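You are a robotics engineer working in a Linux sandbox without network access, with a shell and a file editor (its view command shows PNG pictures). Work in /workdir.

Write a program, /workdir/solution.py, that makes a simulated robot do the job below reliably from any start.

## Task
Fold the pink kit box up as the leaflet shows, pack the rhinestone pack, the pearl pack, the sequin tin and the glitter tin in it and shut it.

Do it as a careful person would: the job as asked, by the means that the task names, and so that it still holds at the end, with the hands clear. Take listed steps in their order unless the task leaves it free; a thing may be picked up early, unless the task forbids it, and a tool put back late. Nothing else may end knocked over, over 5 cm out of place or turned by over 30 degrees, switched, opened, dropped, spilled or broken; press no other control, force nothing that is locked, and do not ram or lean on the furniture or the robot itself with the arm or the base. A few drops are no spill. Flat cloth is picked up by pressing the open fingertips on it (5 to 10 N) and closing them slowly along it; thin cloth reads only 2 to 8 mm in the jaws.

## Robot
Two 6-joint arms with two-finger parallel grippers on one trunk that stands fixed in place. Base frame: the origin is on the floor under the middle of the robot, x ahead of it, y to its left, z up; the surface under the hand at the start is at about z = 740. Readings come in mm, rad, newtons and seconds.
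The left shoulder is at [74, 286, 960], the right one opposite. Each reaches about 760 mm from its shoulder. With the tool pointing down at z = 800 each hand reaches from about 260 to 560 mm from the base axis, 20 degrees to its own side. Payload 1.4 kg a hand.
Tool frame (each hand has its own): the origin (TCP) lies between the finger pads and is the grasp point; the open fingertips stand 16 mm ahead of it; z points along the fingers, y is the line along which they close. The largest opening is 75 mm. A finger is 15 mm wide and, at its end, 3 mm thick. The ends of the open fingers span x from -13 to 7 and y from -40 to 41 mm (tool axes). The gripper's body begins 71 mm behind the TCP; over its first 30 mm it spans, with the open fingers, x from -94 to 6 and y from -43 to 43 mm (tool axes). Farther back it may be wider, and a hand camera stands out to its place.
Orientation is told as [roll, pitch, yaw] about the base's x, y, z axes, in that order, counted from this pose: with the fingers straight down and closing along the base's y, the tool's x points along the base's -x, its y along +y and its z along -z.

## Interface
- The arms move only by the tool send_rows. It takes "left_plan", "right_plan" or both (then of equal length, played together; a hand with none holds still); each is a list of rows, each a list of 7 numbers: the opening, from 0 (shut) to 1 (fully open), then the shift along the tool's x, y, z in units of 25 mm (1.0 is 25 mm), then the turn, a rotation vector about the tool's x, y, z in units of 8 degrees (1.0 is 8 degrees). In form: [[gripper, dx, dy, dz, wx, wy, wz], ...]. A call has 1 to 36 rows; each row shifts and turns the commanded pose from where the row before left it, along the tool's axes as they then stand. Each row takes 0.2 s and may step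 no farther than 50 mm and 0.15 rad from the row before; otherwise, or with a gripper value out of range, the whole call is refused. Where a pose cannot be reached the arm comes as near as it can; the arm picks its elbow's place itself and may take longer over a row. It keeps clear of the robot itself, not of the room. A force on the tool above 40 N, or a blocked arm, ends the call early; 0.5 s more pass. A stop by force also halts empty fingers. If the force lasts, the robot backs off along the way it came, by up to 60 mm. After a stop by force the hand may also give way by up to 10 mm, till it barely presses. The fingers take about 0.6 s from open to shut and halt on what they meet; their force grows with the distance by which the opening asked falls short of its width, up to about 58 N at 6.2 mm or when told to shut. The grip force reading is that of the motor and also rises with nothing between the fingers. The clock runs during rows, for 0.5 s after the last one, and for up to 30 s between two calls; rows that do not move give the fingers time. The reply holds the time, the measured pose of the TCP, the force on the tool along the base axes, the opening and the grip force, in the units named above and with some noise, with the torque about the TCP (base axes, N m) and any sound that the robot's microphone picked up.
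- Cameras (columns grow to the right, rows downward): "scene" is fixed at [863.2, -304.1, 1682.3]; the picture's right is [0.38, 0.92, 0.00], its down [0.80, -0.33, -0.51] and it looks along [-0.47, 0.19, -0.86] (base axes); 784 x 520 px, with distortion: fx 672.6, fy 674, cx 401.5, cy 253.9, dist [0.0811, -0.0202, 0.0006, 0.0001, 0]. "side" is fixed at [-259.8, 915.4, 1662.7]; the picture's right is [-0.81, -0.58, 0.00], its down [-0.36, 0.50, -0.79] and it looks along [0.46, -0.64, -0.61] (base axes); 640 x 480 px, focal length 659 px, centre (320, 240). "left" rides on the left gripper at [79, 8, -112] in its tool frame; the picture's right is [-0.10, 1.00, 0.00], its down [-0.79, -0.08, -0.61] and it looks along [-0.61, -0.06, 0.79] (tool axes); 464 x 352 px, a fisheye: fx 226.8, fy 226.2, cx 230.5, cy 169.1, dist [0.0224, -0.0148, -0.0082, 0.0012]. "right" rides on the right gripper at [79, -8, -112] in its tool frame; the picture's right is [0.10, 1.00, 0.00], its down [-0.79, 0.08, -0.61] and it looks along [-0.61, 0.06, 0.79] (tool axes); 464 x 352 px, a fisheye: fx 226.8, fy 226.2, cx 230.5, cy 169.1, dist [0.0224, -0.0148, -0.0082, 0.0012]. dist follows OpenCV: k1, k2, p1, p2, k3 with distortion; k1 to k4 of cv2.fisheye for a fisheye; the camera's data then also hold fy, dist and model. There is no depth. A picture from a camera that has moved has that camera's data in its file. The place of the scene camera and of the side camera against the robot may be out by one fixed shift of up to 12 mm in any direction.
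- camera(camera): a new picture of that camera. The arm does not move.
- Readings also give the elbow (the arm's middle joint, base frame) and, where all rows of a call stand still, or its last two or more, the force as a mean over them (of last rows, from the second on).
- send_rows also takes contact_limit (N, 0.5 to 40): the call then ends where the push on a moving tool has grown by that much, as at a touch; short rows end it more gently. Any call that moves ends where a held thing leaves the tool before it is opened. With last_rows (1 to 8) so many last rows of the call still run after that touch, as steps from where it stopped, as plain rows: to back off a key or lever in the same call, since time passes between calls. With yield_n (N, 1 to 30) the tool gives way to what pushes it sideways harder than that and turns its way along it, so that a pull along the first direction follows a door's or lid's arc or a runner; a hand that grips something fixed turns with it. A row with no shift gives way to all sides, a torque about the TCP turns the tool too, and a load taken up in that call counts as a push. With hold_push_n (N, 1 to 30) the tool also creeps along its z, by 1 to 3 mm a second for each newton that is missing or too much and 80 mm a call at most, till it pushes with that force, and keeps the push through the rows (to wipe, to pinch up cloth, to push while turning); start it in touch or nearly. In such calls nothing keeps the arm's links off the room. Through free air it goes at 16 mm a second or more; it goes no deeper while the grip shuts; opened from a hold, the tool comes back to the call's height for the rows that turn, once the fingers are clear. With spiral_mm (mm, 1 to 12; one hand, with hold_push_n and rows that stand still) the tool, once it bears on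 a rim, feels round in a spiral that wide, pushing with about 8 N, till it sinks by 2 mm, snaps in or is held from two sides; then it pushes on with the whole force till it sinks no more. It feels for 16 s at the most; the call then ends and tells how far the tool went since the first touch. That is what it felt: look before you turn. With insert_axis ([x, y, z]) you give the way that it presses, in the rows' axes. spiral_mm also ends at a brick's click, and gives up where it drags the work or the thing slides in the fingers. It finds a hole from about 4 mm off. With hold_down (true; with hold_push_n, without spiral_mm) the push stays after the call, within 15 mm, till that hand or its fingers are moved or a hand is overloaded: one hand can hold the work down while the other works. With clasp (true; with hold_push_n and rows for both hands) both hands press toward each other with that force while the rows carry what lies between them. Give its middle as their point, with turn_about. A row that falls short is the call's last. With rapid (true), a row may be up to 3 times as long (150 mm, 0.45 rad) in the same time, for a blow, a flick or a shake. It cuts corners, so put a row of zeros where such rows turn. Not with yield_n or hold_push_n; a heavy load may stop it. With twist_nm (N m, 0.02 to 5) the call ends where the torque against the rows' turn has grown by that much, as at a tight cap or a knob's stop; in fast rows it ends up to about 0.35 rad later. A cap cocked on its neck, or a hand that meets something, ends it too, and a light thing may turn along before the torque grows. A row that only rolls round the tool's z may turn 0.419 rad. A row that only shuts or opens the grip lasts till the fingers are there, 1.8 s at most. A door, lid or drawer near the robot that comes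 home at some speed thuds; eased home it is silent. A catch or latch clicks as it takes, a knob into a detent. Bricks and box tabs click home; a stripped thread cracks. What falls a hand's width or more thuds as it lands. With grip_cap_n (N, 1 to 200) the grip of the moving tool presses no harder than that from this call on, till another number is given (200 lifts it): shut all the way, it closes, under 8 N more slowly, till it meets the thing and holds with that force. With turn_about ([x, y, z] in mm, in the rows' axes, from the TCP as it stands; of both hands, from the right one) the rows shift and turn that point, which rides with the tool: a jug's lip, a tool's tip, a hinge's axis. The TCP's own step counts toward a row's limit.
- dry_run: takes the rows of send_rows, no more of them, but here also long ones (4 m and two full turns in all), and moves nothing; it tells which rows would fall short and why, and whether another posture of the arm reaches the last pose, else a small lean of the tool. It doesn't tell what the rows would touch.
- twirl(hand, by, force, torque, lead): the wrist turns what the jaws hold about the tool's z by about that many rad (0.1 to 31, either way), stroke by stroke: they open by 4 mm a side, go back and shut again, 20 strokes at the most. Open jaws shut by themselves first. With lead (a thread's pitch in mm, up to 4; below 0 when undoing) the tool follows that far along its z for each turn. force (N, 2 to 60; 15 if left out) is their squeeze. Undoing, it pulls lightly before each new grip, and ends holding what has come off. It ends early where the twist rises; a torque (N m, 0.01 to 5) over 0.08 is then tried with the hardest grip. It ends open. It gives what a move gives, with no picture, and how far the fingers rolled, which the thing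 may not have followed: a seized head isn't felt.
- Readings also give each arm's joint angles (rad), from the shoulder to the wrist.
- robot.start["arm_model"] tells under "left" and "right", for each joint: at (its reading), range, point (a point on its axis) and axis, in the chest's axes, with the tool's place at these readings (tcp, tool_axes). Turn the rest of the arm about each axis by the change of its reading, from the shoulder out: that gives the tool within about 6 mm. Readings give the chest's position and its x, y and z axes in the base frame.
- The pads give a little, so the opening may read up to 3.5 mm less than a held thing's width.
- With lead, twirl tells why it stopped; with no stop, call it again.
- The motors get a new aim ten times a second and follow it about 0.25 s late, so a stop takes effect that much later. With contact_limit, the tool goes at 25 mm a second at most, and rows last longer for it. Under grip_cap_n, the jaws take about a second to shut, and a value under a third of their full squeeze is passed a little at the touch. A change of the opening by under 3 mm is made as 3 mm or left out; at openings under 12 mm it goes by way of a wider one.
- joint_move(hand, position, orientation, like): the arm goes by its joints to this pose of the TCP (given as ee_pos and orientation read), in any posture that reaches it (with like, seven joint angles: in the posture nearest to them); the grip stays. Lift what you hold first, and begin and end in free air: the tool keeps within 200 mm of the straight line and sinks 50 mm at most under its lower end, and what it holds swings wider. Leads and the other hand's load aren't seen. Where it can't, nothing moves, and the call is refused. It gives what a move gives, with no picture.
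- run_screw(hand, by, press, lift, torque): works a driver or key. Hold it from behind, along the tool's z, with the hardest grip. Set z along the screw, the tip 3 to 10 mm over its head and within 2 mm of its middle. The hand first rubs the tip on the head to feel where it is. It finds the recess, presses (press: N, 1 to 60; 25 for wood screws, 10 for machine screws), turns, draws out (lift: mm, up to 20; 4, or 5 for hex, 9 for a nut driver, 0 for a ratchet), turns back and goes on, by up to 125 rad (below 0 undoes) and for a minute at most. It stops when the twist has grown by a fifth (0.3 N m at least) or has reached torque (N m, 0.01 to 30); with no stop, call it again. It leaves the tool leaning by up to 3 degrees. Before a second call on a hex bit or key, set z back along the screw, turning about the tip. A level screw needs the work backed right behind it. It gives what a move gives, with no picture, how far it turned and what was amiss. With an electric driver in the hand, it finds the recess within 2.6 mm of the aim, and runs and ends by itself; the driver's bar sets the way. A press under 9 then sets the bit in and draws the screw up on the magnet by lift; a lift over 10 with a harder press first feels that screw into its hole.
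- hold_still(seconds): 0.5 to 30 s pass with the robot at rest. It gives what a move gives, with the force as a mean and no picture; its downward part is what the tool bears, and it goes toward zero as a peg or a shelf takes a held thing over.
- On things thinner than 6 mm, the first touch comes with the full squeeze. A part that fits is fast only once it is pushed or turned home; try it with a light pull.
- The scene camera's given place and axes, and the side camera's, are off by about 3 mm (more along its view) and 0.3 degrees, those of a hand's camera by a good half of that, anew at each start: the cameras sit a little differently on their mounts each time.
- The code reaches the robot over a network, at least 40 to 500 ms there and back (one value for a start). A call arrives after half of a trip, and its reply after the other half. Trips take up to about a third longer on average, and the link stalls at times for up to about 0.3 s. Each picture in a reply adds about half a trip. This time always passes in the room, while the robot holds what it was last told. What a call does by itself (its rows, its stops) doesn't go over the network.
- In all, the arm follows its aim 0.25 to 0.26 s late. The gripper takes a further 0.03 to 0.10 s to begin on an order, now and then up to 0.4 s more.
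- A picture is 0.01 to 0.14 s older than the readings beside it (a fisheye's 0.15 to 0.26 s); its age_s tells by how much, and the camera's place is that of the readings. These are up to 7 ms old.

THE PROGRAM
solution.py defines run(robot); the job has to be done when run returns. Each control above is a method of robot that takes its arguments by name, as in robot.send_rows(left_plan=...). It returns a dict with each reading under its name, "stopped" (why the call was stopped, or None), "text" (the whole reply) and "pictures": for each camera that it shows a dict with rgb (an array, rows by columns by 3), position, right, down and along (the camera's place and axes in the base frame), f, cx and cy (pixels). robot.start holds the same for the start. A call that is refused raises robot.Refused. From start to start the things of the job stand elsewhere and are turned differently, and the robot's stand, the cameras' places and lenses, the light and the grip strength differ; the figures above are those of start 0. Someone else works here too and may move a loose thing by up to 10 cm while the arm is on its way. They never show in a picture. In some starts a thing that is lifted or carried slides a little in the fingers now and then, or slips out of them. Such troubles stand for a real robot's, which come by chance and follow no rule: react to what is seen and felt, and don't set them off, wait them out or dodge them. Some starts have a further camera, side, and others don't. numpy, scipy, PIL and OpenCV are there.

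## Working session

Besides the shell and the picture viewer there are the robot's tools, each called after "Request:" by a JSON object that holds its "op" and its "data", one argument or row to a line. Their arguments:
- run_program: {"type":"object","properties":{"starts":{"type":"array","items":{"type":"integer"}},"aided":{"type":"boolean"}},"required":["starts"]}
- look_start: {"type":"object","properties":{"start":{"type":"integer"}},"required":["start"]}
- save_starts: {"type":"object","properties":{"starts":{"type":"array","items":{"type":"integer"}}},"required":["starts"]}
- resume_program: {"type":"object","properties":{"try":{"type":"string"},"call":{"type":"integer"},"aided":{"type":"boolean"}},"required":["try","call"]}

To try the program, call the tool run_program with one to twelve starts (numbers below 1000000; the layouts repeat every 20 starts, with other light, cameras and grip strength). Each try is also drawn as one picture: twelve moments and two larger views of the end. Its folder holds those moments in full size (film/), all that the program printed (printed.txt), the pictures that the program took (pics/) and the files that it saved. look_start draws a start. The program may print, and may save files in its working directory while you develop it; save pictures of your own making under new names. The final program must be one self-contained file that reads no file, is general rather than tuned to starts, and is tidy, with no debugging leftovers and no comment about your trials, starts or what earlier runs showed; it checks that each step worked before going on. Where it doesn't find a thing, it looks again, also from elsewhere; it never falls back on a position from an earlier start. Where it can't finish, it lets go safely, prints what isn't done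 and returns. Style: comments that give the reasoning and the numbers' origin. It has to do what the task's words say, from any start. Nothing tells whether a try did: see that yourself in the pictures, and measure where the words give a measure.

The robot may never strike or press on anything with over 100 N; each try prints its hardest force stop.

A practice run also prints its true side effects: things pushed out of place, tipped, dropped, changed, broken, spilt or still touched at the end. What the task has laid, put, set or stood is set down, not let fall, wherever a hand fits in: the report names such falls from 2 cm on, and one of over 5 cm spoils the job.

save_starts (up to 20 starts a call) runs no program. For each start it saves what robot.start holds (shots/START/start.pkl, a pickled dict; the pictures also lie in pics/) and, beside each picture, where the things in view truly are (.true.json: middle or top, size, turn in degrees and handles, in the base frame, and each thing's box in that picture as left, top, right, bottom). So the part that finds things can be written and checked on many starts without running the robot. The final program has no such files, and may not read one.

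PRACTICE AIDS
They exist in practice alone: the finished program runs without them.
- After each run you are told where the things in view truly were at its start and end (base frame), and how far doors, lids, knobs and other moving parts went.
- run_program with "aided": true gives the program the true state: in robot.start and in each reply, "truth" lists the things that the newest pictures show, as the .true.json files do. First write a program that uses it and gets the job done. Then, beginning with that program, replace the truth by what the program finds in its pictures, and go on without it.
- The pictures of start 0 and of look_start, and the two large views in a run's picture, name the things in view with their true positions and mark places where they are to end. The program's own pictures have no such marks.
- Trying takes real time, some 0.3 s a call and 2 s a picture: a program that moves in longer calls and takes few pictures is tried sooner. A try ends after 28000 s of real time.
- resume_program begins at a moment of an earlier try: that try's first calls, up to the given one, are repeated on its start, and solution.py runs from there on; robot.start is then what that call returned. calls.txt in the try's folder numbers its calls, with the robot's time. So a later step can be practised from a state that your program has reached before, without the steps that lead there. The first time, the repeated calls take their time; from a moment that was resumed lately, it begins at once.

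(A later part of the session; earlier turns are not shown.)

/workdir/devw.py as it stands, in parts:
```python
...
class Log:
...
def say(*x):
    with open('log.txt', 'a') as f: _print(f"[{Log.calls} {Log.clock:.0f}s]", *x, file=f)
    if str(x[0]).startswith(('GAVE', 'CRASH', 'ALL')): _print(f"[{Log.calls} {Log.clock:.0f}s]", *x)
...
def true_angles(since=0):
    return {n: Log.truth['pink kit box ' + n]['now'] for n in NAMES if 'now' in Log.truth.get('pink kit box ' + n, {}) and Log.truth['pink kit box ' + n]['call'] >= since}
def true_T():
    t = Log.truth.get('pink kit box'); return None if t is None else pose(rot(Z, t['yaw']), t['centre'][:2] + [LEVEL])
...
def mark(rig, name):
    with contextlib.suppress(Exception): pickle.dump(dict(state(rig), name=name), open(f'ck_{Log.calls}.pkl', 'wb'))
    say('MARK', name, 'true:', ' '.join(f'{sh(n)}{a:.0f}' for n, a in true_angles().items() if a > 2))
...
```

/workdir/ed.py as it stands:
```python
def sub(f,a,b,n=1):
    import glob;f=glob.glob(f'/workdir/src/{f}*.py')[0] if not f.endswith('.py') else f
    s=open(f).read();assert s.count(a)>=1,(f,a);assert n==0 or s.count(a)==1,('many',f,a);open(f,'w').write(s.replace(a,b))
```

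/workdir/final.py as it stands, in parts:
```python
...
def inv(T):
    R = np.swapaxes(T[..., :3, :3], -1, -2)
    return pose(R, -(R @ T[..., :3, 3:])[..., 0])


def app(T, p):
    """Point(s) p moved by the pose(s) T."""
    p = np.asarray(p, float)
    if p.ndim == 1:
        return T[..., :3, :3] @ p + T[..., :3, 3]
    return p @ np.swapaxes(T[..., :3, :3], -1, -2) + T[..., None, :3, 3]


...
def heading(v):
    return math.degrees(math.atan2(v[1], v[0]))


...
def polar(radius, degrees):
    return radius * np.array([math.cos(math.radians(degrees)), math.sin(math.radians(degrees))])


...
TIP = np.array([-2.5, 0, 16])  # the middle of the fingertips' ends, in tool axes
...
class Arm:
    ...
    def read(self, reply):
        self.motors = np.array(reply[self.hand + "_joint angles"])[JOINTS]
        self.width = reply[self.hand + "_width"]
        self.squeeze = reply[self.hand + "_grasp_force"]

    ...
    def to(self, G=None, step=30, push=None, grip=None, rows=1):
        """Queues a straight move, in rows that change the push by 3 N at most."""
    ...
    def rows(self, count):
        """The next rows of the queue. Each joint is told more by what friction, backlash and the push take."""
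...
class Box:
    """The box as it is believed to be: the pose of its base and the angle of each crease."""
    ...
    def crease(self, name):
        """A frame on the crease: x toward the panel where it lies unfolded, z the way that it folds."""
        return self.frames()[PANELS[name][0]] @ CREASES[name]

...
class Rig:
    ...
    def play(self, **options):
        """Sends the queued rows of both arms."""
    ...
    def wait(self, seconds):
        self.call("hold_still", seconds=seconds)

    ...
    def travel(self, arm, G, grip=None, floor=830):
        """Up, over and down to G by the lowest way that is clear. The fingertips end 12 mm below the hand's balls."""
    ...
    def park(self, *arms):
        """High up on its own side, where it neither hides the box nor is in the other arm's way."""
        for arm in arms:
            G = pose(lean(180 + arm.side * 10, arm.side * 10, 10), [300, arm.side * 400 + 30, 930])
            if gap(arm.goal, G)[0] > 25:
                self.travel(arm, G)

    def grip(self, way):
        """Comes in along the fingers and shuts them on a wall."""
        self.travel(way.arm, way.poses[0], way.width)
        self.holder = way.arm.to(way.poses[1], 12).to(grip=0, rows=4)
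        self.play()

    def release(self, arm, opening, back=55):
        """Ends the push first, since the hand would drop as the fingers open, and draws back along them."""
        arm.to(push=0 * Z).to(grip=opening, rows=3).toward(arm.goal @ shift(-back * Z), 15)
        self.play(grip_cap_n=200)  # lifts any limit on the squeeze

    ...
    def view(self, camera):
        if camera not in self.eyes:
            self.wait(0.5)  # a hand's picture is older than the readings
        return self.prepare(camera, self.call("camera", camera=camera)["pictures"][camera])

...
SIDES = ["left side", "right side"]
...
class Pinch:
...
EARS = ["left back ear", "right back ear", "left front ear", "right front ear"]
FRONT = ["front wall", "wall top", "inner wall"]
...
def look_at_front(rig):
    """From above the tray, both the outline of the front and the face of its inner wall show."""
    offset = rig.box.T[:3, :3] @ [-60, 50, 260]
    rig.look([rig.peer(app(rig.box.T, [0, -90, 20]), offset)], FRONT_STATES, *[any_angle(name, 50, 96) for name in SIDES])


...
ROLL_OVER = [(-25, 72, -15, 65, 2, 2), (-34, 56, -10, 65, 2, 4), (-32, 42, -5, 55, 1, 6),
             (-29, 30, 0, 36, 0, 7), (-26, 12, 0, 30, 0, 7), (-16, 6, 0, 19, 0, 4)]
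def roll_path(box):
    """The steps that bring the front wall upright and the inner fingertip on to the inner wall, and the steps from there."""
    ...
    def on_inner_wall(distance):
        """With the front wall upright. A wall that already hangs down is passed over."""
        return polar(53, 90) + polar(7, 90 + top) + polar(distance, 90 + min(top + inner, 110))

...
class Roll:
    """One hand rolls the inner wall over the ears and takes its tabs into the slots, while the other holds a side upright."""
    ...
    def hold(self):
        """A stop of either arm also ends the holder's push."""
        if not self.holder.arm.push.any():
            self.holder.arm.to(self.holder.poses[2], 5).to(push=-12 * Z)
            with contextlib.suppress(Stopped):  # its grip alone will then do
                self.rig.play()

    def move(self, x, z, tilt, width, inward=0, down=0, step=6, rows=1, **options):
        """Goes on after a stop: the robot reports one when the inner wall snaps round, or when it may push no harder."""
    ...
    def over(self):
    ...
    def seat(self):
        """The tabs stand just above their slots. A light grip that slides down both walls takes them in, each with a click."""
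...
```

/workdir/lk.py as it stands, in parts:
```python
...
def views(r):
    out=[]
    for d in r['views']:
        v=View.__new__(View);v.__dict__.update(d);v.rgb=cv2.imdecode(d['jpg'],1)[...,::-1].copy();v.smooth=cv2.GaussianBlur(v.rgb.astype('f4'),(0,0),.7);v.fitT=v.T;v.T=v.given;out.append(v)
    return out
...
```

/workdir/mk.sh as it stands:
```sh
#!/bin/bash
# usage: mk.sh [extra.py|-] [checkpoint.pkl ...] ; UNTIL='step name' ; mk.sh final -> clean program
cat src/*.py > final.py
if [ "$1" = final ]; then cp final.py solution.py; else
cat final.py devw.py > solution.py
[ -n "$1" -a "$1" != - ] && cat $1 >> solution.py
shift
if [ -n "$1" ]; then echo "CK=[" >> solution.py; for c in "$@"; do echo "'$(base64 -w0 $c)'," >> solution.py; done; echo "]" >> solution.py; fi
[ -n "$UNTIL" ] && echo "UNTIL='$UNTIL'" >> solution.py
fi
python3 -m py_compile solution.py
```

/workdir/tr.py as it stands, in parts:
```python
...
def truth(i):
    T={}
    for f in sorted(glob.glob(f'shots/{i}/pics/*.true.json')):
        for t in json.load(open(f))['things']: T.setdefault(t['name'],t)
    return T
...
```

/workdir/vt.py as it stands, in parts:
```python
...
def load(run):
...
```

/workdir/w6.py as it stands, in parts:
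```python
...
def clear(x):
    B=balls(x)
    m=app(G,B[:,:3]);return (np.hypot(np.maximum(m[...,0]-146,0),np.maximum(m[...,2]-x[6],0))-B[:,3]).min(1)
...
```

```bash
cd /workdir && cat > q6.py <<'EOF'
"""roll rows in the crease frame: q6.py run..."""
exec(open('final.py').read())
import pickle,sys,re
for run in sys.argv[1:]:
    R=pickle.load(open(f'runs/{run}/rows.pkl','rb'));L=open(f'runs/{run}/log.txt').read().split('\n')
    i=[k for k,l in enumerate(L) if 'MARK the inner wall' in l]
    if not i: continue
    print(run,L[i[0]].split('true:')[1],'|',next(l for l in L[i[0]:] if 'plan __init' in l).split(':')[1],'|',[l.split()[0] for l in L if 'click' in l])
    s='';n=0
    for c,ctl,who,t,A in R:
        if ctl=='send_rows' and who[1]=='move' and n<13:
            a=A[1] if abs(heading(A[1]['pose'][:3,1])%180-90)<45 and A[1]['pose'][2,3]<900 else A[0]
            tip=app(a['pose'],TIP);g=app(a['goal'],TIP);n+=1
            s+=f"[{c%100} z{tip[2]-750:.0f} {tip[1]-g[1]:.0f},{tip[2]-g[2]:.0f} w{a['w']:.0f} g{a['g']:.0f} p{-a['push'][2]:.0f}]"
    print('  ',s)
EOF
python3 q6.py 066_start71 066_start72 066_start73 066_start46 065_start51 065_start67 065_start43 065_start54 062_start44 062_start52 062_start45 062_start48; grep -h -A12 "MARK the inner wall" runs/066_start7[23]/log.txt runs/066_start46/log.txt | cut -c1-170 | grep -v pinch | grep -v inspect
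```

```text
066_start71  fw51 wt9 iw3 ls84 lfe93 lbe94 rs79 rfe92 rbe97 |  r 16 -1 20 right side | []
   [41 z72 2,2 w65 g0 p0][42 z69 -1,2 w65 g0 p2][43 z53 -0,-1 w65 g0 p4][44 z45 2,2 w55 g0 p6][45 z25 4,-8 w36 g1 p7][46 z1 1,-14 w30 g0 p7][47 z2 3,-7 w18 g9 p4][51 z3 2,-6 w8 g55 p3][53 z13 4,-4 w14 g4 p-0][54 z23 0,-19 w14 g3 p-0][55 z23 -2,-18 w9 g14 p-0][56 z8 -5,-17 w9 g35 p21][58 z12 -1,-5 w13 g1 p-0]
066_start72  fw50 wt10 iw3 ls83 lfe94 lbe93 rs81 rfe92 rbe94 |  r 11 -1 10 right side | ['[514']
   [1 z71 3,2 w65 g0 p0][2 z69 -2,3 w65 g0 p2][3 z55 -2,3 w65 g0 p4][4 z49 2,7 w54 g0 p6][5 z46 1,5 w54 g0 p9][6 z12 -0,-20 w36 g0 p10][7 z-0 1,-14 w30 g0 p10][8 z1 3,-7 w20 g10 p7][9 z2 0,-6 w8 g58 p3][11 z14 3,-2 w14 g1 p-0][12 z30 2,-10 w14 g3 p-0][13 z35 1,-5 w9 g10 p-0][14 z17 0,-7 w10 g11 p17]
066_start73  fw40 wt8 iw6 ls84 lfe93 lbe97 rs78 rfe94 rbe87 |  r 14 -1 20 right side | ['[527']
   [15 z70 2,1 w65 g0 p0][16 z70 -4,3 w65 g0 p2][17 z55 -2,1 w65 g0 p4][18 z47 1,4 w55 g0 p6][19 z28 2,-5 w36 g0 p7][20 z1 0,-14 w30 g0 p7][21 z2 4,-7 w20 g9 p4][22 z2 1,-7 w9 g41 p3][24 z11 3,-6 w13 g1 p-0][25 z29 3,-12 w13 g2 p-0][26 z32 1,-9 w9 g13 p-0][27 z10 -2,-15 w10 g12 p21]
066_start46  fw51 wt10 iw2 ls83 lfe93 lbe94 rs73 rfe91 rbe91 |  r 5 -1 0 right side | ['[500']
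   [81 z68 4,1 w65 g0 p0][82 z66 -2,2 w65 g0 p2][83 z57 -2,6 w65 g0 p4][84 z53 -2,2 w65 g0 p7][85 z41 1,1 w54 g0 p9][86 z9 3,-21 w36 g0 p10][87 z-0 -1,-13 w30 g1 p10][91 z-2 1,-9 w18 g8 p7][95 z-2 -0,-8 w9 g39 p3][97 z10 2,-4 w13 g0 p-0][98 z25 2,-14 w13 g2 p-0][99 z29 1,-9 w10 g7 p-0][0 z17 1,-5 w9 g11 p14]
065_start51  fw50 wt8 iw3 ls84 lfe94 lbe96 rs79 rfe93 rbe93 |  r 15 -1 10 right side | ['[473']
   [61 z73 2,4 w65 g0 p0][62 z70 -2,4 w65 g0 p2][63 z53 -1,1 w65 g0 p4][64 z47 1,6 w54 g0 p6][65 z30 3,-2 w36 g0 p7][66 z2 1,-12 w31 g1 p7][67 z2 2,-6 w18 g13 p4][68 z2 1,-6 w8 g55 p3][70 z17 1,1 w14 g0 p-0][71 z37 -1,-2 w14 g0 p-0][72 z38 1,-2 w9 g12 p-0][73 z13 1,-11 w10 g10 p20]
065_start67  fw51 wt10 iw3 ls83 lfe91 lbe94 rs80 rfe92 rbe99 |  r 12 -1 0 right side | ['[493']
   [81 z70 3,3 w65 g0 p0][82 z67 1,3 w65 g0 p2][83 z50 2,-1 w65 g0 p4][84 z41 3,1 w55 g0 p6][85 z26 3,-5 w36 g1 p7][86 z-1 2,-14 w30 g1 p7][87 z-1 2,-8 w19 g8 p4][88 z-1 -1,-8 w8 g60 p3][90 z12 -1,-3 w14 g0 p-0][91 z26 1,-12 w14 g2 p-0][92 z26 -1,-12 w8 g45 p-0][93 z-4 -2,-26 w9 g11 p26]
065_start43  fw50 wt8 iw3 ls82 lfe94 lbe98 rs80 rfe91 rbe93 |  r 11 -1 20 right side | ['[542']
   [76 z71 1,2 w65 g0 p0][77 z69 -6,2 w65 g0 p2][78 z58 -6,5 w65 g0 p4][79 z52 -2,9 w54 g0 p6][80 z51 -2,8 w54 g0 p9][81 z45 -3,3 w54 g0 p12][82 z2 -8,-31 w36 g0 p13][83 z0 -4,-15 w30 g0 p13][84 z2 -5,-7 w19 g0 p10][88 z3 -0,-6 w9 g31 p3][90 z8 1,-9 w13 g2 p-0][91 z31 1,-10 w13 g2 p-0][92 z35 0,-6 w9 g30 p-0]
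065_start54  fw50 wt10 iw4 ls84 lfe92 lbe95 rs79 rfe94 rbe95 |  r 11 -1 0 right side | ['[559']
   [43 z68 1,1 w65 g0 p0][44 z67 -4,3 w64 g0 p2][45 z52 -2,2 w64 g0 p4][46 z47 1,7 w54 g0 p6][47 z44 0,4 w54 g0 p9][48 z11 4,-20 w36 g1 p10][49 z-2 4,-14 w30 g0 p10][50 z-1 -2,-7 w19 g0 p7][54 z-0 1,-7 w8 g60 p3][56 z12 4,-3 w14 g1 p-0][57 z28 3,-10 w14 g2 p-0][58 z30 1,-9 w9 g11 p-0][59 z10 1,-12 w10 g14 p18]
062_start44  fw49 wt7 iw3 ls85 lfe95 lbe93 rs76 rfe98 rbe91 |  r 11 -1 20 right side | ['[469']
   [56 z70 1,-0 w65 g0 p0][57 z68 -5,1 w64 g0 p2][58 z54 -3,1 w64 g0 p4][59 z51 -1,8 w54 g0 p6][60 z48 -1,6 w54 g0 p9][61 z12 -1,-21 w36 g1 p10][62 z1 -4,-14 w31 g8 p10][63 z1 -4,-8 w20 g21 p7][64 z2 -6,-7 w8 g60 p3][66 z14 -1,-3 w14 g0 p-0][67 z38 1,-3 w14 g0 p-0][68 z39 3,-2 w9 g22 p-0][69 z31 1,6 w9 g24 p21]
062_start52  fw50 wt10 iw4 ls84 lfe90 lbe96 rs81 rfe96 rbe93 |  r 14 -1 10 right side | ['[514']
   [48 z71 3,2 w65 g0 p0][49 z69 -3,3 w64 g0 p2][50 z53 -1,1 w64 g0 p4][51 z51 2,10 w54 g0 p6][52 z48 1,7 w54 g0 p9][53 z45 1,4 w54 g0 p12][54 z1 -3,-31 w36 g1 p13][55 z-1 0,-14 w30 g0 p13][56 z1 5,-6 w17 g9 p10][60 z1 3,-7 w9 g34 p3][62 z13 2,-3 w14 g0 p-0][63 z36 1,-4 w14 g0 p-0][64 z36 2,-4 w9 g32 p-0]
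062_start45  fw50 wt8 iw2 ls83 lfe93 lbe96 rs81 rfe98 rbe91 |  r 8 -1 0 right side | ['[495']
   [78 z70 1,3 w65 g0 p0][79 z68 -5,4 w65 g0 p2][80 z56 -3,5 w65 g0 p4][81 z53 -1,13 w54 g0 p6][82 z51 -1,11 w54 g0 p9][83 z43 1,3 w55 g0 p12][84 z3 0,-28 w36 g0 p13][85 z1 3,-11 w30 g0 p13][86 z3 4,-4 w17 g8 p10][90 z2 2,-5 w9 g32 p3][92 z11 4,-3 w13 g1 p-0][93 z29 3,-9 w13 g2 p-0][94 z31 2,-7 w9 g37 p-0]
062_start48  fw50 wt9 iw3 ls83 lfe92 lbe92 rs81 rfe93 rbe92 |  r 8 -1 0 right side | ['[481']
   [66 z70 3,2 w65 g0 p0][67 z67 -3,3 w65 g0 p2][68 z54 -0,3 w65 g0 p4][69 z45 2,4 w54 g0 p6][70 z34 3,3 w36 g0 p7][71 z-2 4,-14 w30 g1 p7][72 z-1 5,-7 w18 g9 p4][76 z-0 1,-7 w9 g39 p3][78 z15 3,1 w14 g0 p-0][79 z37 0,-2 w14 g0 p-0][80 z38 2,-1 w9 g12 p-0][81 z23 2,1 w10 g12 p19]
[496 1100s] MARK the inner wall true: fw50 wt10 iw3 ls83 lfe94 lbe93 rs81 rfe92 rbe94
[496 1100s]  plan __init__: r 11 -1 10 right side
[506 1135s] LAG [-4.  4. -6.] [ -7.  -0. -20.] move<over<lock_front 
[514 1150s] heard click, click
[523 1171s] L51 look_at (358,131,1) e(-1,-1,-1) fw=91/90 wt=35/79 iw=70/100 ls=90/89 rs=87/88
[523 1171s] MARK the lid flap true: fw90 wt79 iw100 ls89 lfe90 lbe93 rs88 rfe90 rbe94
--
[510 1184s] MARK the inner wall true: fw40 wt8 iw6 ls84 lfe93 lbe97 rs78 rfe94 rbe87
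[510 1184s]  plan __init__: r 14 -1 20 right side
[527 1234s] heard click, click
[536 1254s] L55 look_at (381,159,3) e(-0,-0,0) fw=91/90 wt=35/80 iw=71/99 ls=87/89 rs=87/89
[536 1254s] MARK the lid flap true: fw90 wt80 iw99 ls89 lfe90 lbe97 rs89 rfe90 rbe87
--
[464 1109s] MARK the inner wall true: fw51 wt10 iw2 ls83 lfe93 lbe94 rs73 rfe91 rbe91
[467 1123s] L48 bring (409,146,1) e(0,-0,-0)
[467 1123s] drag to (394,84,10)
[476 1142s] L49 drag (397,84,10) e(0,0,-0)
[476 1142s]  plan __init__: r 5 -1 0 right side
[486 1172s] LAG [-2. -1. -3.] [ -4.   3. -21.] move<over<lock_front 
[487 1174s] STOP stopped in row 4 (right hand): the held thing left the tool; the commanded pose is now the measured one @ move<over<lock_front<run
[491 1180s] STOP stopped in row 4 (right hand): the held thing left the tool; the commanded pose is now the measured one @ move<over<lock_front<run
[500 1196s] heard click, click
[509 1216s] L50 look_at (397,84,9) e(1,0,-1) fw=91/90 wt=36/80 iw=71/100 ls=87/89 rs=89/90
[509 1216s] MARK the lid flap true: fw90 wt80 iw100 ls89 lfe90 lbe94 rs90 rfe90 rbe91
```

```bash
cd /workdir && cat > f1.py <<'EOF'
exec_tab = True
def tab(rig, *what, arm=None):
    rig.view('scene'); Log.views.clear(); a = true_angles(); fresh = true_angles(Log.calls)
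    f, w, i = (a.get(n, 0) for n in FRONT); p = polar(53, f) + polar(7, f + w) + polar(53.5, f + w + i); s = ''
    if arm:
        F = Box(Log.off @ true_T()).crease('front wall'); t = app(inv(F) @ arm.pose, np.array([[-2.5, arm.width / 2, 16], [-2.5, -arm.width / 2, 16]])); t = t[t[:, 0].argmin()]
        s = f'tip({t[0]:.0f},{t[1]:.0f},{t[2]:.0f}) w{arm.width:.1f} g{arm.squeeze:.0f}'
    b = Log.truth['pink kit box']
    say(*what, f'{f:.1f} {w:.1f} {i:.1f}{"" if "inner wall" in fresh else "?"} tab({p[0]:.1f},{p[1]:.1f})', s, 'S', *[f'{a.get(n, 0):.1f}{"" if n in fresh else "?"}' for n in SIDES + EARS[2:]], 'B', b['centre'], b.get('tilt', ''))
_move = Roll.move
def move_(self, *a, **k):
    _move(self, *a, **k); tab(self.rig, str(tuple(round(x) for x in a)), arm=self.arm)
Roll.move = move_
def EXTRA(rig):
    roll = Roll(rig, 'right side'); roll.over(); roll.seat(); tab(rig, 'end'); mark(rig, 'the inner wall')
EOF
./mk.sh f1.py runs/066_start71/ck_436.pkl; sed -n 434,440p runs/066_start71/calls.txt | cut -c1-150
```

```text
434 1066.2 s camera
435 1066.7 s camera
436 1067.3 s camera
437 1078.5 s send_rows
438 1082.4 s send_rows
439 1084.7 s send_rows
440 1088.7 s send_rows
```

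Request:
{"op": "resume_program", "data": {
  "try": "066_start71",
  "call": 436,
  "aided": true
}}

```text
start 71: the program ran to its end; ended at 1159 s after 54 calls; force stops 0; side effects: none; picture: runs/067_start71/film.png
truly, at the start (base frame, mm): pink kit box middle [324.0, 164.0, 750.0], turned 0.0 degrees; rhinestone pack middle [209.0, -123.0, 758.0], turned 90.0 degrees; pink kit box inside top [324.0, 165.0, 752.0], turned 0.0 degrees; pearl pack middle [244.0, -227.0, 758.0], turned 128.0 degrees; sequin tin middle [465.0, -60.0, 758.0], turned 7.0 degrees; glitter tin middle [196.0, -34.0, 758.0], turned -149.0 degrees; teal project board middle [324.0, 165.0, 744.0], turned -90.0 degrees; pink kit box front wall middle [323.0, 50.0, 750.0], turned to -0.0 degrees (shut 90.0, open 0.0); pink kit box left side middle [216.0, 164.0, 750.0], turned to -0.0 degrees (shut 90.0, open 0.0); pink kit box wall top middle [323.0, 20.0, 750.0], turned to -0.0 degrees (shut 90.0, open 0.0); pink kit box right side middle [432.0, 163.0, 750.0], turned to -0.0 degrees (shut 90.0, open 0.0); pink kit box left front ear middle [215.0, 52.0, 750.0], turned to -0.0 degrees (shut 90.0, open 0.0); pink kit box back wall middle [325.0, 277.0, 750.0], turned to -0.0 degrees (shut 90.0, open 0.0); pink kit box right front ear middle [431.0, 50.0, 750.0], turned to -0.0 degrees (shut 90.0, open 0.0); pink kit box inner wall middle [323.0, -9.0, 750.0], turned to -0.0 degrees (shut 90.0, open 0.0); pink kit box left back ear middle [217.0, 277.0, 750.0], turned to 0.0 degrees (shut 90.0, open 0.0)
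truly, at the end (base frame, mm): pink kit box middle [374.0, 180.0, 751.0], turned 1.0 degrees; rhinestone pack middle [209.0, -123.0, 758.0], turned 90.0 degrees; pink kit box inside top [374.0, 181.0, 752.0], turned 1.0 degrees; pearl pack middle [244.0, -227.0, 758.0], turned 128.0 degrees; sequin tin middle [466.0, -60.0, 758.0], turned 7.0 degrees; glitter tin middle [450.0, -173.0, 758.0], turned 141.0 degrees; pink kit box wall top middle [375.0, 96.0, 804.0], turned to 80.2 degrees (shut 90.0, open 0.0); pink kit box right back ear middle [426.0, 260.0, 778.0], turned to 97.2 degrees (shut 90.0, open 0.0); pink kit box left front ear middle [323.0, 96.0, 778.0], turned to 89.6 degrees (shut 90.0, open 0.0); pink kit box inner wall middle [375.0, 100.0, 778.0], turned to 98.9 degrees (shut 90.0, open 0.0); pink kit box front wall middle [375.0, 93.0, 777.0], turned to 89.6 degrees (shut 90.0, open 0.0); pink kit box right side middle [456.0, 181.0, 777.0], turned to 88.6 degrees (shut 90.0, open 0.0); pink kit box right front ear middle [428.0, 97.0, 778.0], turned to 89.9 degrees (shut 90.0, open 0.0); pink kit box back wall middle [373.0, 293.0, 751.0], turned to -0.1 degrees (shut 90.0, open 0.0); pink kit box left side middle [292.0, 179.0, 777.0], turned to 88.8 degrees (shut 90.0, open 0.0); teal project board middle [324.0, 165.0, 744.0], turned -90.0 degrees
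truly, parts that move: pink kit box front wall turns from 90 (shut) to 0 (open) degrees: -0 at the start, -0 to 90.7 on the way, 89.6 at the end; pink kit box left side turns from 90 (shut) to 0 (open) degrees: -0 at the start, -0 to 141.6 on the way, 88.8 at the end; pink kit box wall top turns from 90 (shut) to 0 (open) degrees: -0 at the start, -0.3 to 93.2 on the way, 80.2 at the end; pink kit box right side turns from 90 (shut) to 0 (open) degrees: -0 at the start, -0 to 143.8 on the way, 88.6 at the end; pink kit box left front ear turns from 90 (shut) to 0 (open) degrees: -0 at the start, -14.4 to 156.7 on the way, 89.6 at the end; pink kit box back wall turns from 90 (shut) to 0 (open) degrees: -0 at the start, -1.6 to 2 on the way, -0.1 at the end; pink kit box right front ear turns from 90 (shut) to 0 (open) degrees: -0 at the start, -21 to 154.5 on the way, 89.9 at the end; pink kit box inner wall turns from 90 (shut) to 0 (open) degrees: -0 at the start, -0 to 110.7 on the way, 98.9 at the end
```

```bash
cd /workdir; cut -c1-200 runs/067_start71/log.txt
```

```text
[436 0s]  plan __init__: r 16 -1 20 right side
[442 1089s] (-9, 79, -22, 65, 1, 0) 90.5 13.8 5.5 tab(-20.3,110.1) tip(-9,10,83) w65.3 g0 S 84.4? 88.8 93.2 92.6 B [374.0, 180.0, 750.0] 0
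[444 1091s] (-25, 72, -15, 65, 2, 2) 90.7 32.0 13.2 tab(-42.8,96.1) tip(-21,10,77) w65.1 g0 S 84.4? 88.8 93.2 94.9 B [374.0, 180.0, 750.0] 0
[446 1093s] (-34, 56, -10, 65, 2, 4) 90.7 72.6 13.0 tab(-60.7,58.5) tip(-32,10,58) w65.1 g0 S 86.2 88.8 98.0 95.1 B [374.0, 180.0, 750.0] 0
[448 1096s] (-32, 42, -5, 55, 1, 6) 90.6 88.6 15.6 tab(-59.3,39.4) tip(-32,10,47) w54.7 g0 S 89.9 89.0 96.5 93.8 B [374.0, 180.0, 750.0] 0
[450 1098s] (-29, 30, 0, 36, 0, 7) 88.7 93.2 43.7 tab(-43.2,14.5) tip(-34,9,27) w36.6 g1 S 89.6 89.4 90.5 90.5 B [374.0, 180.0, 750.0] 0
[452 1100s] (-26, 12, 0, 30, 0, 7) 88.8 93.0 63.9 tab(-27.9,4.0) tip(-28,6,1) w29.8 g0 S 89.5 89.3 89.9 90.0 B [374.0, 180.0, 750.0] 0
[453 1103s] STOP stopped in row 4 (right hand): the held thing left the tool; the commanded pose is now the measured one @ move<move_<over<EXTRA
[456 1105s] (-16, 6, 0, 19, 0, 4) 89.8 69.6 108.6 tab(-8.2,2.0) tip(-13,6,1) w18.5 g0 S 88.3 89.0 89.9 89.6 B [374.0, 181.0, 750.0] 0
[459 1109s] (-4, 6, 0, 0, 0, 3) 90.0 69.6 110.5 tab(-6.5,1.9) tip(-9,7,2) w8.8 g18 S 88.3 88.5 89.6 89.6 B [374.0, 181.0, 751.0] 0
[462 1114s] (-10, 14, 0, 14) 89.8 69.5 108.4 tab(-8.5,2.0) tip(-11,9,12) w12.8 g0 S 88.3 88.3 89.6 89.6 B [373.0, 180.0, 751.0] 0
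[464 1116s] (-10, 38, 0, 14) 89.4 70.4 103.4 tab(-12.3,2.3) tip(-12,11,29) w12.9 g2 S 88.2 91.6 89.6 89.6 B [373.0, 180.0, 756.0] 4
[466 1119s] (-4, 38, 0, 0) 90.0 69.2 110.7 tab(-6.6,2.0) tip(-9,11,29) w9.2 g8 S 88.3 91.6 89.8 89.6 B [373.0, 180.0, 756.0] 4
[468 1122s] (-4, 22, 0, 0, 0, 14) 89.8 75.6 104.6 tab(-6.6,1.3) tip(-9,6,17) w9.4 g9 S 88.6 88.5 89.6 89.6 B [372.0, 180.0, 750.0] 0
[471 1127s] (-10, 14, 0, 14) 89.6 77.5 101.6 tab(-7.7,1.1) tip(-10,9,16) w14.3 g0 S 88.6 88.5 89.6 89.9 B [373.0, 180.0, 751.0] 0
[473 1129s] (-10, 38, 0, 14) 89.6 77.3 101.8 tab(-7.7,1.1) tip(-10,10,38) w14.3 g0 S 88.6 88.6 89.6 89.6 B [373.0, 180.0, 751.0] 0
[475 1132s] (-4, 38, 0, 0) 89.7 77.3 103.0 tab(-6.5,1.1) tip(-9,10,39) w9.0 g24 S 88.6 88.6 89.7 89.6 B [373.0, 180.0, 751.0] 1
[477 1135s] (-4, 22, 0, 0, 0, 26) 89.7 78.4 101.9 tab(-6.6,0.9) tip(-6,5,31) w9.2 g24 S 88.7 88.4 89.6 89.9 B [373.0, 180.0, 750.0] 0
[480 1140s] (-10, 14, 0, 14) 89.6 78.6 100.5 tab(-7.7,0.9) tip(-9,8,14) w13.3 g1 S 88.7 88.5 89.7 89.9 B [373.0, 180.0, 751.0] 0
[482 1142s] (-10, 38, 0, 14) 89.6 78.2 100.8 tab(-7.8,1.0) tip(-9,9,37) w13.1 g0 S 88.6 88.6 89.6 89.6 B [373.0, 180.0, 751.0] 0
[484 1146s] (-4, 38, 0, 0) 89.7 78.1 101.5 tab(-7.2,1.0) tip(-9,10,39) w9.5 g8 S 88.6 88.8 89.7 89.6 B [373.0, 180.0, 752.0] 1
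[485 1148s] heard click, click
[486 1148s] (-4, 22, 0, 0, 0, 14) 89.6 81.0 99.4 tab(-6.5,0.6) tip(-8,7,17) w9.5 g8 S 88.8 88.5 89.6 90.0 B [373.0, 180.0, 750.0] 0
[490 1158s] end 89.6 80.2 98.9 tab(-7.7,0.8)  S 88.8 88.6 89.6 89.9 B [374.0, 180.0, 751.0] 0
[490 1158s] MARK the inner wall true: fw90 wt80 iw99 ls89 lfe90 lbe94 rs89 rfe90 rbe97
```

```bash
cd /workdir; sed -n '1,9p' f1.py > f0.py; cat f0.py > f2.py; cat >> f2.py <<'EOF'
def EXTRA(rig):
    roll = Roll(rig, 'right side'); roll.over(); arm = roll.arm; tab(rig, 'over', arm=arm)
    roll.move(-10.5, 14, 0, 14, rows=3); roll.move(-10.5, 38, 0, 14)
    for ask in (9, 8.5, 8, 7.5, 7, 8, 8, 8, 7.5, 7.5):
        roll.move(-10.5, 38, 0, 14, rows=3)
        roll.move(-3.5 - ask / 2, 38, 0, ask, rows=4); say(ask, arm.width, arm.squeeze); 
    tab(rig, 'tested', arm=arm)
    for k in range(4):
        roll.move(-10.5, 38, 0, 14, rows=3)
        roll.move(-3.5 - 7.7 / 2, 38, 0, 7.7, rows=4); tab(rig, 'grip', arm=arm)
        roll.move(-3.5 - 7.7 / 2, 22, 0, 7.7, 0, min(26, 5 + 1.2 * arm.squeeze), step=3); rig.wait(1); tab(rig, 'slid', arm=arm)
        arm.to(push=0 * Z)
        if rig.clicks >= 2: break
        roll.move(-10.5, 14, 0, 14, rows=3); roll.move(-10.5, 38, 0, 14)
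EOF
./mk.sh f2.py runs/066_start71/ck_436.pkl
```

```text
(no output)
```

Request:
{"op": "resume_program", "data": {
  "try": "066_start71",
  "call": 436,
  "aided": true
}}

```text
start 71: the program ran to its end; ended at 1166 s after 46 calls; force stops 0; side effects: kit box front is still touched; kit box inner is still touched; kit box right side is still touched; picture: runs/068_start71/film.png
truly, at the start (base frame, mm): pink kit box middle [324.0, 164.0, 750.0], turned 0.0 degrees; rhinestone pack middle [209.0, -123.0, 758.0], turned 90.0 degrees; pink kit box inside top [324.0, 165.0, 752.0], turned 0.0 degrees; pearl pack middle [244.0, -227.0, 758.0], turned 128.0 degrees; sequin tin middle [465.0, -60.0, 758.0], turned 7.0 degrees; glitter tin middle [196.0, -34.0, 758.0], turned -149.0 degrees; teal project board middle [324.0, 165.0, 744.0], turned -90.0 degrees; pink kit box front wall middle [323.0, 50.0, 750.0], turned to -0.0 degrees (shut 90.0, open 0.0); pink kit box left side middle [216.0, 164.0, 750.0], turned to -0.0 degrees (shut 90.0, open 0.0); pink kit box wall top middle [323.0, 20.0, 750.0], turned to -0.0 degrees (shut 90.0, open 0.0); pink kit box right side middle [432.0, 163.0, 750.0], turned to -0.0 degrees (shut 90.0, open 0.0); pink kit box left front ear middle [215.0, 52.0, 750.0], turned to -0.0 degrees (shut 90.0, open 0.0); pink kit box back wall middle [325.0, 277.0, 750.0], turned to -0.0 degrees (shut 90.0, open 0.0); pink kit box right front ear middle [431.0, 50.0, 750.0], turned to -0.0 degrees (shut 90.0, open 0.0); pink kit box inner wall middle [323.0, -9.0, 750.0], turned to -0.0 degrees (shut 90.0, open 0.0); pink kit box left back ear middle [217.0, 277.0, 750.0], turned to 0.0 degrees (shut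 90.0, open 0.0)
truly, at the end (base frame, mm): pink kit box middle [374.0, 180.0, 750.0], turned 0.0 degrees; rhinestone pack middle [209.0, -123.0, 758.0], turned 90.0 degrees; pink kit box inside top [374.0, 181.0, 752.0], turned 0.0 degrees; pearl pack middle [244.0, -227.0, 758.0], turned 128.0 degrees; sequin tin middle [466.0, -60.0, 758.0], turned 7.0 degrees; glitter tin middle [450.0, -173.0, 758.0], turned 141.0 degrees; pink kit box wall top middle [374.0, 97.0, 804.0], turned to 79.9 degrees (shut 90.0, open 0.0); pink kit box inner wall middle [374.0, 100.0, 778.0], turned to 100.4 degrees (shut 90.0, open 0.0); pink kit box front wall middle [374.0, 93.0, 777.0], turned to 90.0 degrees (shut 90.0, open 0.0); pink kit box right back ear middle [426.0, 260.0, 778.0], turned to 97.2 degrees (shut 90.0, open 0.0); pink kit box right side middle [456.0, 180.0, 777.0], turned to 88.7 degrees (shut 90.0, open 0.0); pink kit box left front ear middle [322.0, 96.0, 778.0], turned to 89.7 degrees (shut 90.0, open 0.0); pink kit box right front ear middle [427.0, 97.0, 778.0], turned to 89.7 degrees (shut 90.0, open 0.0); teal project board middle [324.0, 165.0, 744.0], turned -90.0 degrees; pink kit box back wall middle [373.0, 293.0, 750.0], turned to 0.0 degrees (shut 90.0, open 0.0); pink kit box left side middle [292.0, 179.0, 777.0], turned to 88.8 degrees (shut 90.0, open 0.0)
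truly, parts that move: pink kit box front wall turns from 90 (shut) to 0 (open) degrees: -0 at the start, -0 to 90.7 on the way, 90 at the end; pink kit box left side turns from 90 (shut) to 0 (open) degrees: -0 at the start, -0 to 89.6 on the way, 88.8 at the end; pink kit box wall top turns from 90 (shut) to 0 (open) degrees: -0 at the start, -0 to 91.8 on the way, 79.9 at the end; pink kit box right side turns from 90 (shut) to 0 (open) degrees: -0 at the start, -0 to 91.6 on the way, 88.7 at the end; pink kit box left front ear turns from 90 (shut) to 0 (open) degrees: -0 at the start, -0 to 97.9 on the way, 89.7 at the end; pink kit box back wall turns from 90 (shut) to 0 (open) degrees: -0 at the start, -0.2 to 1 on the way, 0 at the end; pink kit box right front ear turns from 90 (shut) to 0 (open) degrees: -0 at the start, -0 to 95 on the way, 89.7 at the end; pink kit box inner wall turns from 90 (shut) to 0 (open) degrees: -0 at the start, -0 to 112 on the way, 100.4 at the end
```

```bash
cd /workdir; cut -c1-200 runs/068_start71/log.txt
```

```text
[436 0s]  plan __init__: r 16 -1 20 right side
[447 1099s] STOP stopped in row 4 (right hand): the held thing left the tool; the commanded pose is now the measured one @ move<over<EXTRA<run
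[453 1108s] over 90.0 69.5 110.6 tab(-6.5,2.0) tip(-9,6,2) w8.7 g27 S 88.3 88.6 89.6 89.6 B [374.0, 180.0, 750.0] 0
[457 1115s] 9 9.4 4.8
[459 1120s] 8.5 8.8 14.9
[461 1123s] 8 8.8 22.7
[463 1127s] 7.5 8.7 23.2
[465 1132s] 7 8.7 28.5
[467 1135s] 8 8.7 25.2
[469 1140s] 8 8.7 25.9
[471 1148s] 8 8.5 28.6
[473 1152s] 7.5 8.5 29.1
[475 1156s] 7.5 8.7 20.5
[476 1156s] tested 90.1 67.5 112.0 tab(-6.9,2.2) tip(-9,11,43) w8.7 g20 S 88.2 88.5 89.8 89.7 B [374.0, 180.0, 750.0] 0
[479 1160s] grip 90.0 67.5 111.4 tab(-7.5,2.2) tip(-10,11,44) w8.7 g19 S 88.2 88.5 89.9 89.6 B [374.0, 180.0, 750.0] 0
[480 1163s] heard click, click
[482 1165s] slid 90.0 79.9 100.4 tab(-6.6,0.7) tip(-6,7,34) w9.0 g20 S 88.8 88.7 89.7 89.7 B [374.0, 180.0, 750.0] 0
```

```bash
cd /workdir && cp -r src src_066 && cat > e30.py <<'EOF'
from ed import sub
sub('11', '''        """The tabs stand just above their slots. A light grip that slides down both walls takes them in, each with a click."""
        rig, arm = self.rig, self.arm
        for squeeze in (10, 7, 10, 14):
            if rig.clicks >= 2:
                break
            self.move(-10.5, 14, 0, 14, rows=3)
            self.move(-10.5, 38, 0, 14)
            self.move(-3.5, 38, 0, 0, rows=8, grip_cap_n=squeeze)
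            self.move(-3.5, 22, 0, 0, 0, min(26, 5 + 1.2 * arm.squeeze), step=3)  # two pads at friction 0.6
            rig.wait(1)
            arm.to(push=0 * Z)
        rig.release(arm, 30, 70)
''', '''        """The tabs stand just above their slots. A light grip that slides down both walls takes them in, each with a click.

        The arm can push with some 22 N, which makes two pads slide at a squeeze of up to 22 N."""
        rig, arm, opening = self.rig, self.arm, 8.5  # three layers of card are 9 mm
        for _ in range(12):
            if rig.clicks >= 2 or arm.width > 20:
                break
            self.move(-10.5, 16, 0, 14, rows=3)
            self.move(-10.5, 38, 0, 14)
            self.move(-3.5 - opening / 2, 38, 0, opening, rows=4)
            squeeze = arm.squeeze
            if 6 < squeeze < 25:
                self.move(-3.5 - opening / 2, 22, 0, opening, 0, min(26, 5 + 1.2 * squeeze), step=3)
                rig.wait(1)
                arm.to(push=0 * Z)
            opening += np.clip((squeeze - 16) / 25, -0.5, 0.5)
        rig.release(arm, min(75, arm.width + 21), 70)
''')
sub('11', '''step=6, rows=1, **options):''', '''step=6, rows=1):''')
sub('11', '''            self.rig.play(**options)

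    def over''', '''            self.rig.play()

    def over''')
EOF
cat ed.py; python3 e30.py; cat f0.py > f3.py; cat >> f3.py <<'EOF'
def EXTRA(rig):
    roll = Roll(rig, 'right side'); roll.over(); arm = roll.arm; rig.wait(25); tab(rig, 'over', arm=arm)
    rig.release(arm, 30, 70); rig.release(roll.holder.arm, 28); look_at_front(rig); tab(rig, 'free')
    self = Roll(rig, 'right side'); arm = self.arm
    entry, steps = roll_path(rig.box); say(np.round(entry).tolist())
    rig.park(arm); rig.grip(self.holder); self.hold(); rig.travel(arm, self.way.poses[0], entry[0][3])
    for G, step in zip(self.way.poses[1:], entry[1:]):
        arm.to(G, 8, grip=step[3]); rig.play(); tab(rig, np.round(step), arm=arm); rig.view('side')
    for x, z, tilt, width, inward, down in steps:
        self.move(x, z, tilt, width, inward, down, rows=4); tab(rig, (x, z), arm=arm)
EOF
./mk.sh f3.py runs/066_start71/ck_436.pkl
```

```text
def sub(f,a,b,n=1):
    import glob;f=glob.glob(f'/workdir/src/{f}*.py')[0] if not f.endswith('.py') else f
    s=open(f).read();assert s.count(a)>=1,(f,a);assert n==0 or s.count(a)==1,('many',f,a);open(f,'w').write(s.replace(a,b))
```

Request:
{"op": "resume_program", "data": {
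  "try": "066_start71",
  "call": 436,
  "aided": true
}}

```text
start 71: the program ran to its end; ended at 1196 s after 49 calls; force stops 0; side effects: kit box front is still touched; kit box roll is still touched; kit box inner is still touched; kit box right side is still touched; picture: runs/069_start71/film.png
truly, at the start (base frame, mm): pink kit box middle [324.0, 164.0, 750.0], turned 0.0 degrees; rhinestone pack middle [209.0, -123.0, 758.0], turned 90.0 degrees; pink kit box inside top [324.0, 165.0, 752.0], turned 0.0 degrees; pearl pack middle [244.0, -227.0, 758.0], turned 128.0 degrees; sequin tin middle [465.0, -60.0, 758.0], turned 7.0 degrees; glitter tin middle [196.0, -34.0, 758.0], turned -149.0 degrees; teal project board middle [324.0, 165.0, 744.0], turned -90.0 degrees; pink kit box front wall middle [323.0, 50.0, 750.0], turned to -0.0 degrees (shut 90.0, open 0.0); pink kit box left side middle [216.0, 164.0, 750.0], turned to -0.0 degrees (shut 90.0, open 0.0); pink kit box wall top middle [323.0, 20.0, 750.0], turned to -0.0 degrees (shut 90.0, open 0.0); pink kit box right side middle [432.0, 163.0, 750.0], turned to -0.0 degrees (shut 90.0, open 0.0); pink kit box left front ear middle [215.0, 52.0, 750.0], turned to -0.0 degrees (shut 90.0, open 0.0); pink kit box back wall middle [325.0, 277.0, 750.0], turned to -0.0 degrees (shut 90.0, open 0.0); pink kit box right front ear middle [431.0, 50.0, 750.0], turned to -0.0 degrees (shut 90.0, open 0.0); pink kit box inner wall middle [323.0, -9.0, 750.0], turned to -0.0 degrees (shut 90.0, open 0.0); pink kit box left back ear middle [217.0, 277.0, 750.0], turned to 0.0 degrees (shut 90.0, open 0.0)
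truly, at the end (base frame, mm): pink kit box middle [374.0, 180.0, 750.0], turned 0.0 degrees; rhinestone pack middle [209.0, -123.0, 758.0], turned 90.0 degrees; pink kit box inside top [374.0, 182.0, 752.0], turned 0.0 degrees; pearl pack middle [244.0, -227.0, 758.0], turned 128.0 degrees; sequin tin middle [466.0, -60.0, 758.0], turned 7.0 degrees; glitter tin middle [450.0, -173.0, 758.0], turned 141.0 degrees; pink kit box inner wall middle [374.0, 102.0, 803.0], turned to 103.8 degrees (shut 90.0, open 0.0); pink kit box wall top middle [374.0, 77.0, 804.0], turned to 14.5 degrees (shut 90.0, open 0.0); pink kit box right side middle [456.0, 180.0, 777.0], turned to 88.8 degrees (shut 90.0, open 0.0); pink kit box front wall middle [374.0, 85.0, 776.0], turned to 71.8 degrees (shut 90.0, open 0.0); pink kit box left front ear middle [321.0, 96.0, 778.0], turned to 88.1 degrees (shut 90.0, open 0.0); pink kit box right back ear middle [427.0, 267.0, 778.0], turned to 82.9 degrees (shut 90.0, open 0.0); pink kit box right front ear middle [426.0, 97.0, 778.0], turned to 89.3 degrees (shut 90.0, open 0.0); teal project board middle [324.0, 165.0, 744.0], turned -90.0 degrees; pink kit box left side middle [291.0, 180.0, 777.0], turned to 88.6 degrees (shut 90.0, open 0.0); pink kit box back wall middle [374.0, 293.0, 750.0], turned to 0.1 degrees (shut 90.0, open 0.0)
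truly, parts that move: pink kit box front wall turns from 90 (shut) to 0 (open) degrees: -0 at the start, -0 to 90.7 on the way, 71.8 at the end; pink kit box left side turns from 90 (shut) to 0 (open) degrees: -0 at the start, -0 to 89.9 on the way, 88.6 at the end; pink kit box wall top turns from 90 (shut) to 0 (open) degrees: -0 at the start, -0 to 93.2 on the way, 14.5 at the end; pink kit box right side turns from 90 (shut) to 0 (open) degrees: -0 at the start, -0 to 89.3 on the way, 88.8 at the end; pink kit box left front ear turns from 90 (shut) to 0 (open) degrees: -0 at the start, -0 to 97.9 on the way, 88.1 at the end; pink kit box back wall turns from 90 (shut) to 0 (open) degrees: -0 at the start, -0.1 to 0.1 on the way, 0.1 at the end; pink kit box right front ear turns from 90 (shut) to 0 (open) degrees: -0 at the start, -0 to 94.9 on the way, 89.3 at the end; pink kit box inner wall turns from 90 (shut) to 0 (open) degrees: -0 at the start, -0 to 110.2 on the way, 103.8 at the end
```

```bash
cd /workdir; cut -c1-200 runs/069_start71/log.txt
```

```text
[436 0s]  plan __init__: r 16 -1 20 right side
[447 1099s] STOP stopped in row 4 (right hand): the held thing left the tool; the commanded pose is now the measured one @ move<over<EXTRA<run
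[454 1134s] over 90.0 70.1 110.1 tab(-6.4,1.9) tip(-9,6,2) w8.7 g38 S 88.3 88.8 89.6 89.6 B [375.0, 180.0, 750.0] 0
[462 1151s] L45 look_at (367,171,0) e(-0,0,0) fw=53/52 wt=53/50 iw=63/64 ls=85/85 rs=89/86
[463 1151s] free 52.4 50.5 64.3 tab(-21.4,60.7)  S 85.2 86.2 87.5 89.6 B [374.0, 180.0, 750.0] 0
[463 1151s]  plan __init__: r 22 -1 20 right side
[463 1151s] [[-29.0, 120.0, 0.0, 75.0], [-29.0, 36.0, 0.0, 75.0], [-72.0, 42.0, 0.0, 75.0], [-64.0, 48.0, -2.0, 67.0], [-34.0, 53.0, -11.0, 37.0]]
[469 1180s] [-29.  36.   0.  75.] 52.2 50.4 64.2 tab(-21.1,60.9) tip(-31,6,38) w75.0 g0 S 85.0 88.1 87.5 89.5 B [373.0, 180.0, 750.0] 0
[472 1183s] [-72  42   0  75] 72.4 47.6 61.9 tab(-40.9,54.8) tip(-61,6,42) w75.0 g0 S 84.9 88.1 89.9 89.5 B [373.0, 180.0, 750.0] 0
[475 1185s] [-64.  48.  -2.  67.] 75.0 47.4 61.7 tab(-43.4,53.3) tip(-55,5,42) w67.2 g0 S 84.8 88.1 89.5 89.5 B [373.0, 180.0, 750.0] 0
[478 1188s] [-34.  53. -11.  37.] 70.5 9.3 102.1 tab(-34.5,55.1) tip(-35,6,49) w50.7 g54 S 84.7 88.1 86.6 89.5 B [373.0, 180.0, 750.0] 0
[481 1191s] (-29, 30) 73.5 13.4 103.6 tab(-37.2,48.1) tip(-36,5,40) w50.7 g54 S 88.1 88.4 90.4 92.2 B [374.0, 180.0, 750.0] 0
[482 1193s] LAG [-3. -0. -3.] [-3. -1. 23.] move<EXTRA<run 
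[483 1193s] (-26, 12) 73.0 14.1 103.7 tab(-36.7,47.7) tip(-35,4,38) w50.7 g54 S 88.4 88.6 89.6 91.2 B [374.0, 180.0, 750.0] 0
[484 1195s] LAG [-3. -0. -3.] [-1.  2. 30.] move<EXTRA<run 
[485 1195s] (-16, 6) 71.8 14.5 103.8 tab(-35.7,48.0) tip(-34,6,39) w50.5 g54 S 88.6 88.8 88.1 89.4 B [374.0, 180.0, 750.0] 0
```

```bash
cd /workdir && cat > e31.py <<'EOF'
from ed import sub
sub('11', '''    entry = [(x, 120, 0, 75), (x, 36, 0, 75), (-72, 42, 0, 75)]
    for p in (on_inner_wall(62) + [0, 12], on_inner_wall(30) + [0, 6]):
        entry.append((*p, heading([3, 46] - p), min(75, np.linalg.norm([3, 46] - p))))
    return entry, ROLL_OVER[3:]
''', '''    steps = [(-72, 42, 0, 75, 5, 0)]
    for p in (on_inner_wall(68) + [0, 24], on_inner_wall(45) + [0, 14], on_inner_wall(30) + [0, 6]):
        steps.append((*p, heading([3, 45] - p), min(75, np.linalg.norm([3, 45] - p)), 5, 0))
    return [(x, 120, 0, 75), (x, 36, 0, 75)], steps + ROLL_OVER[3:]
''')
EOF
python3 e31.py; cat f0.py > f3.py; cat >> f3.py <<'EOF'
def EXTRA(rig):
    roll = Roll(rig, 'right side'); roll.over(); arm = roll.arm; rig.wait(25); tab(rig, 'over', arm=arm)
    rig.release(arm, 30, 70); rig.release(roll.holder.arm, 28); look_at_front(rig); tab(rig, 'free')
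    _move = Roll.move
    def move_(self, *a, **k):
        _move(self, *a, **k); tab(self.rig, str(tuple(round(x) for x in a)), arm=self.arm)
    Roll.move = move_
    roll = Roll(rig, 'left side'); roll.over(); roll.seat(); tab(rig, 'end')
EOF
./mk.sh f3.py runs/066_start71/ck_436.pkl
```

```text
(no output)
```

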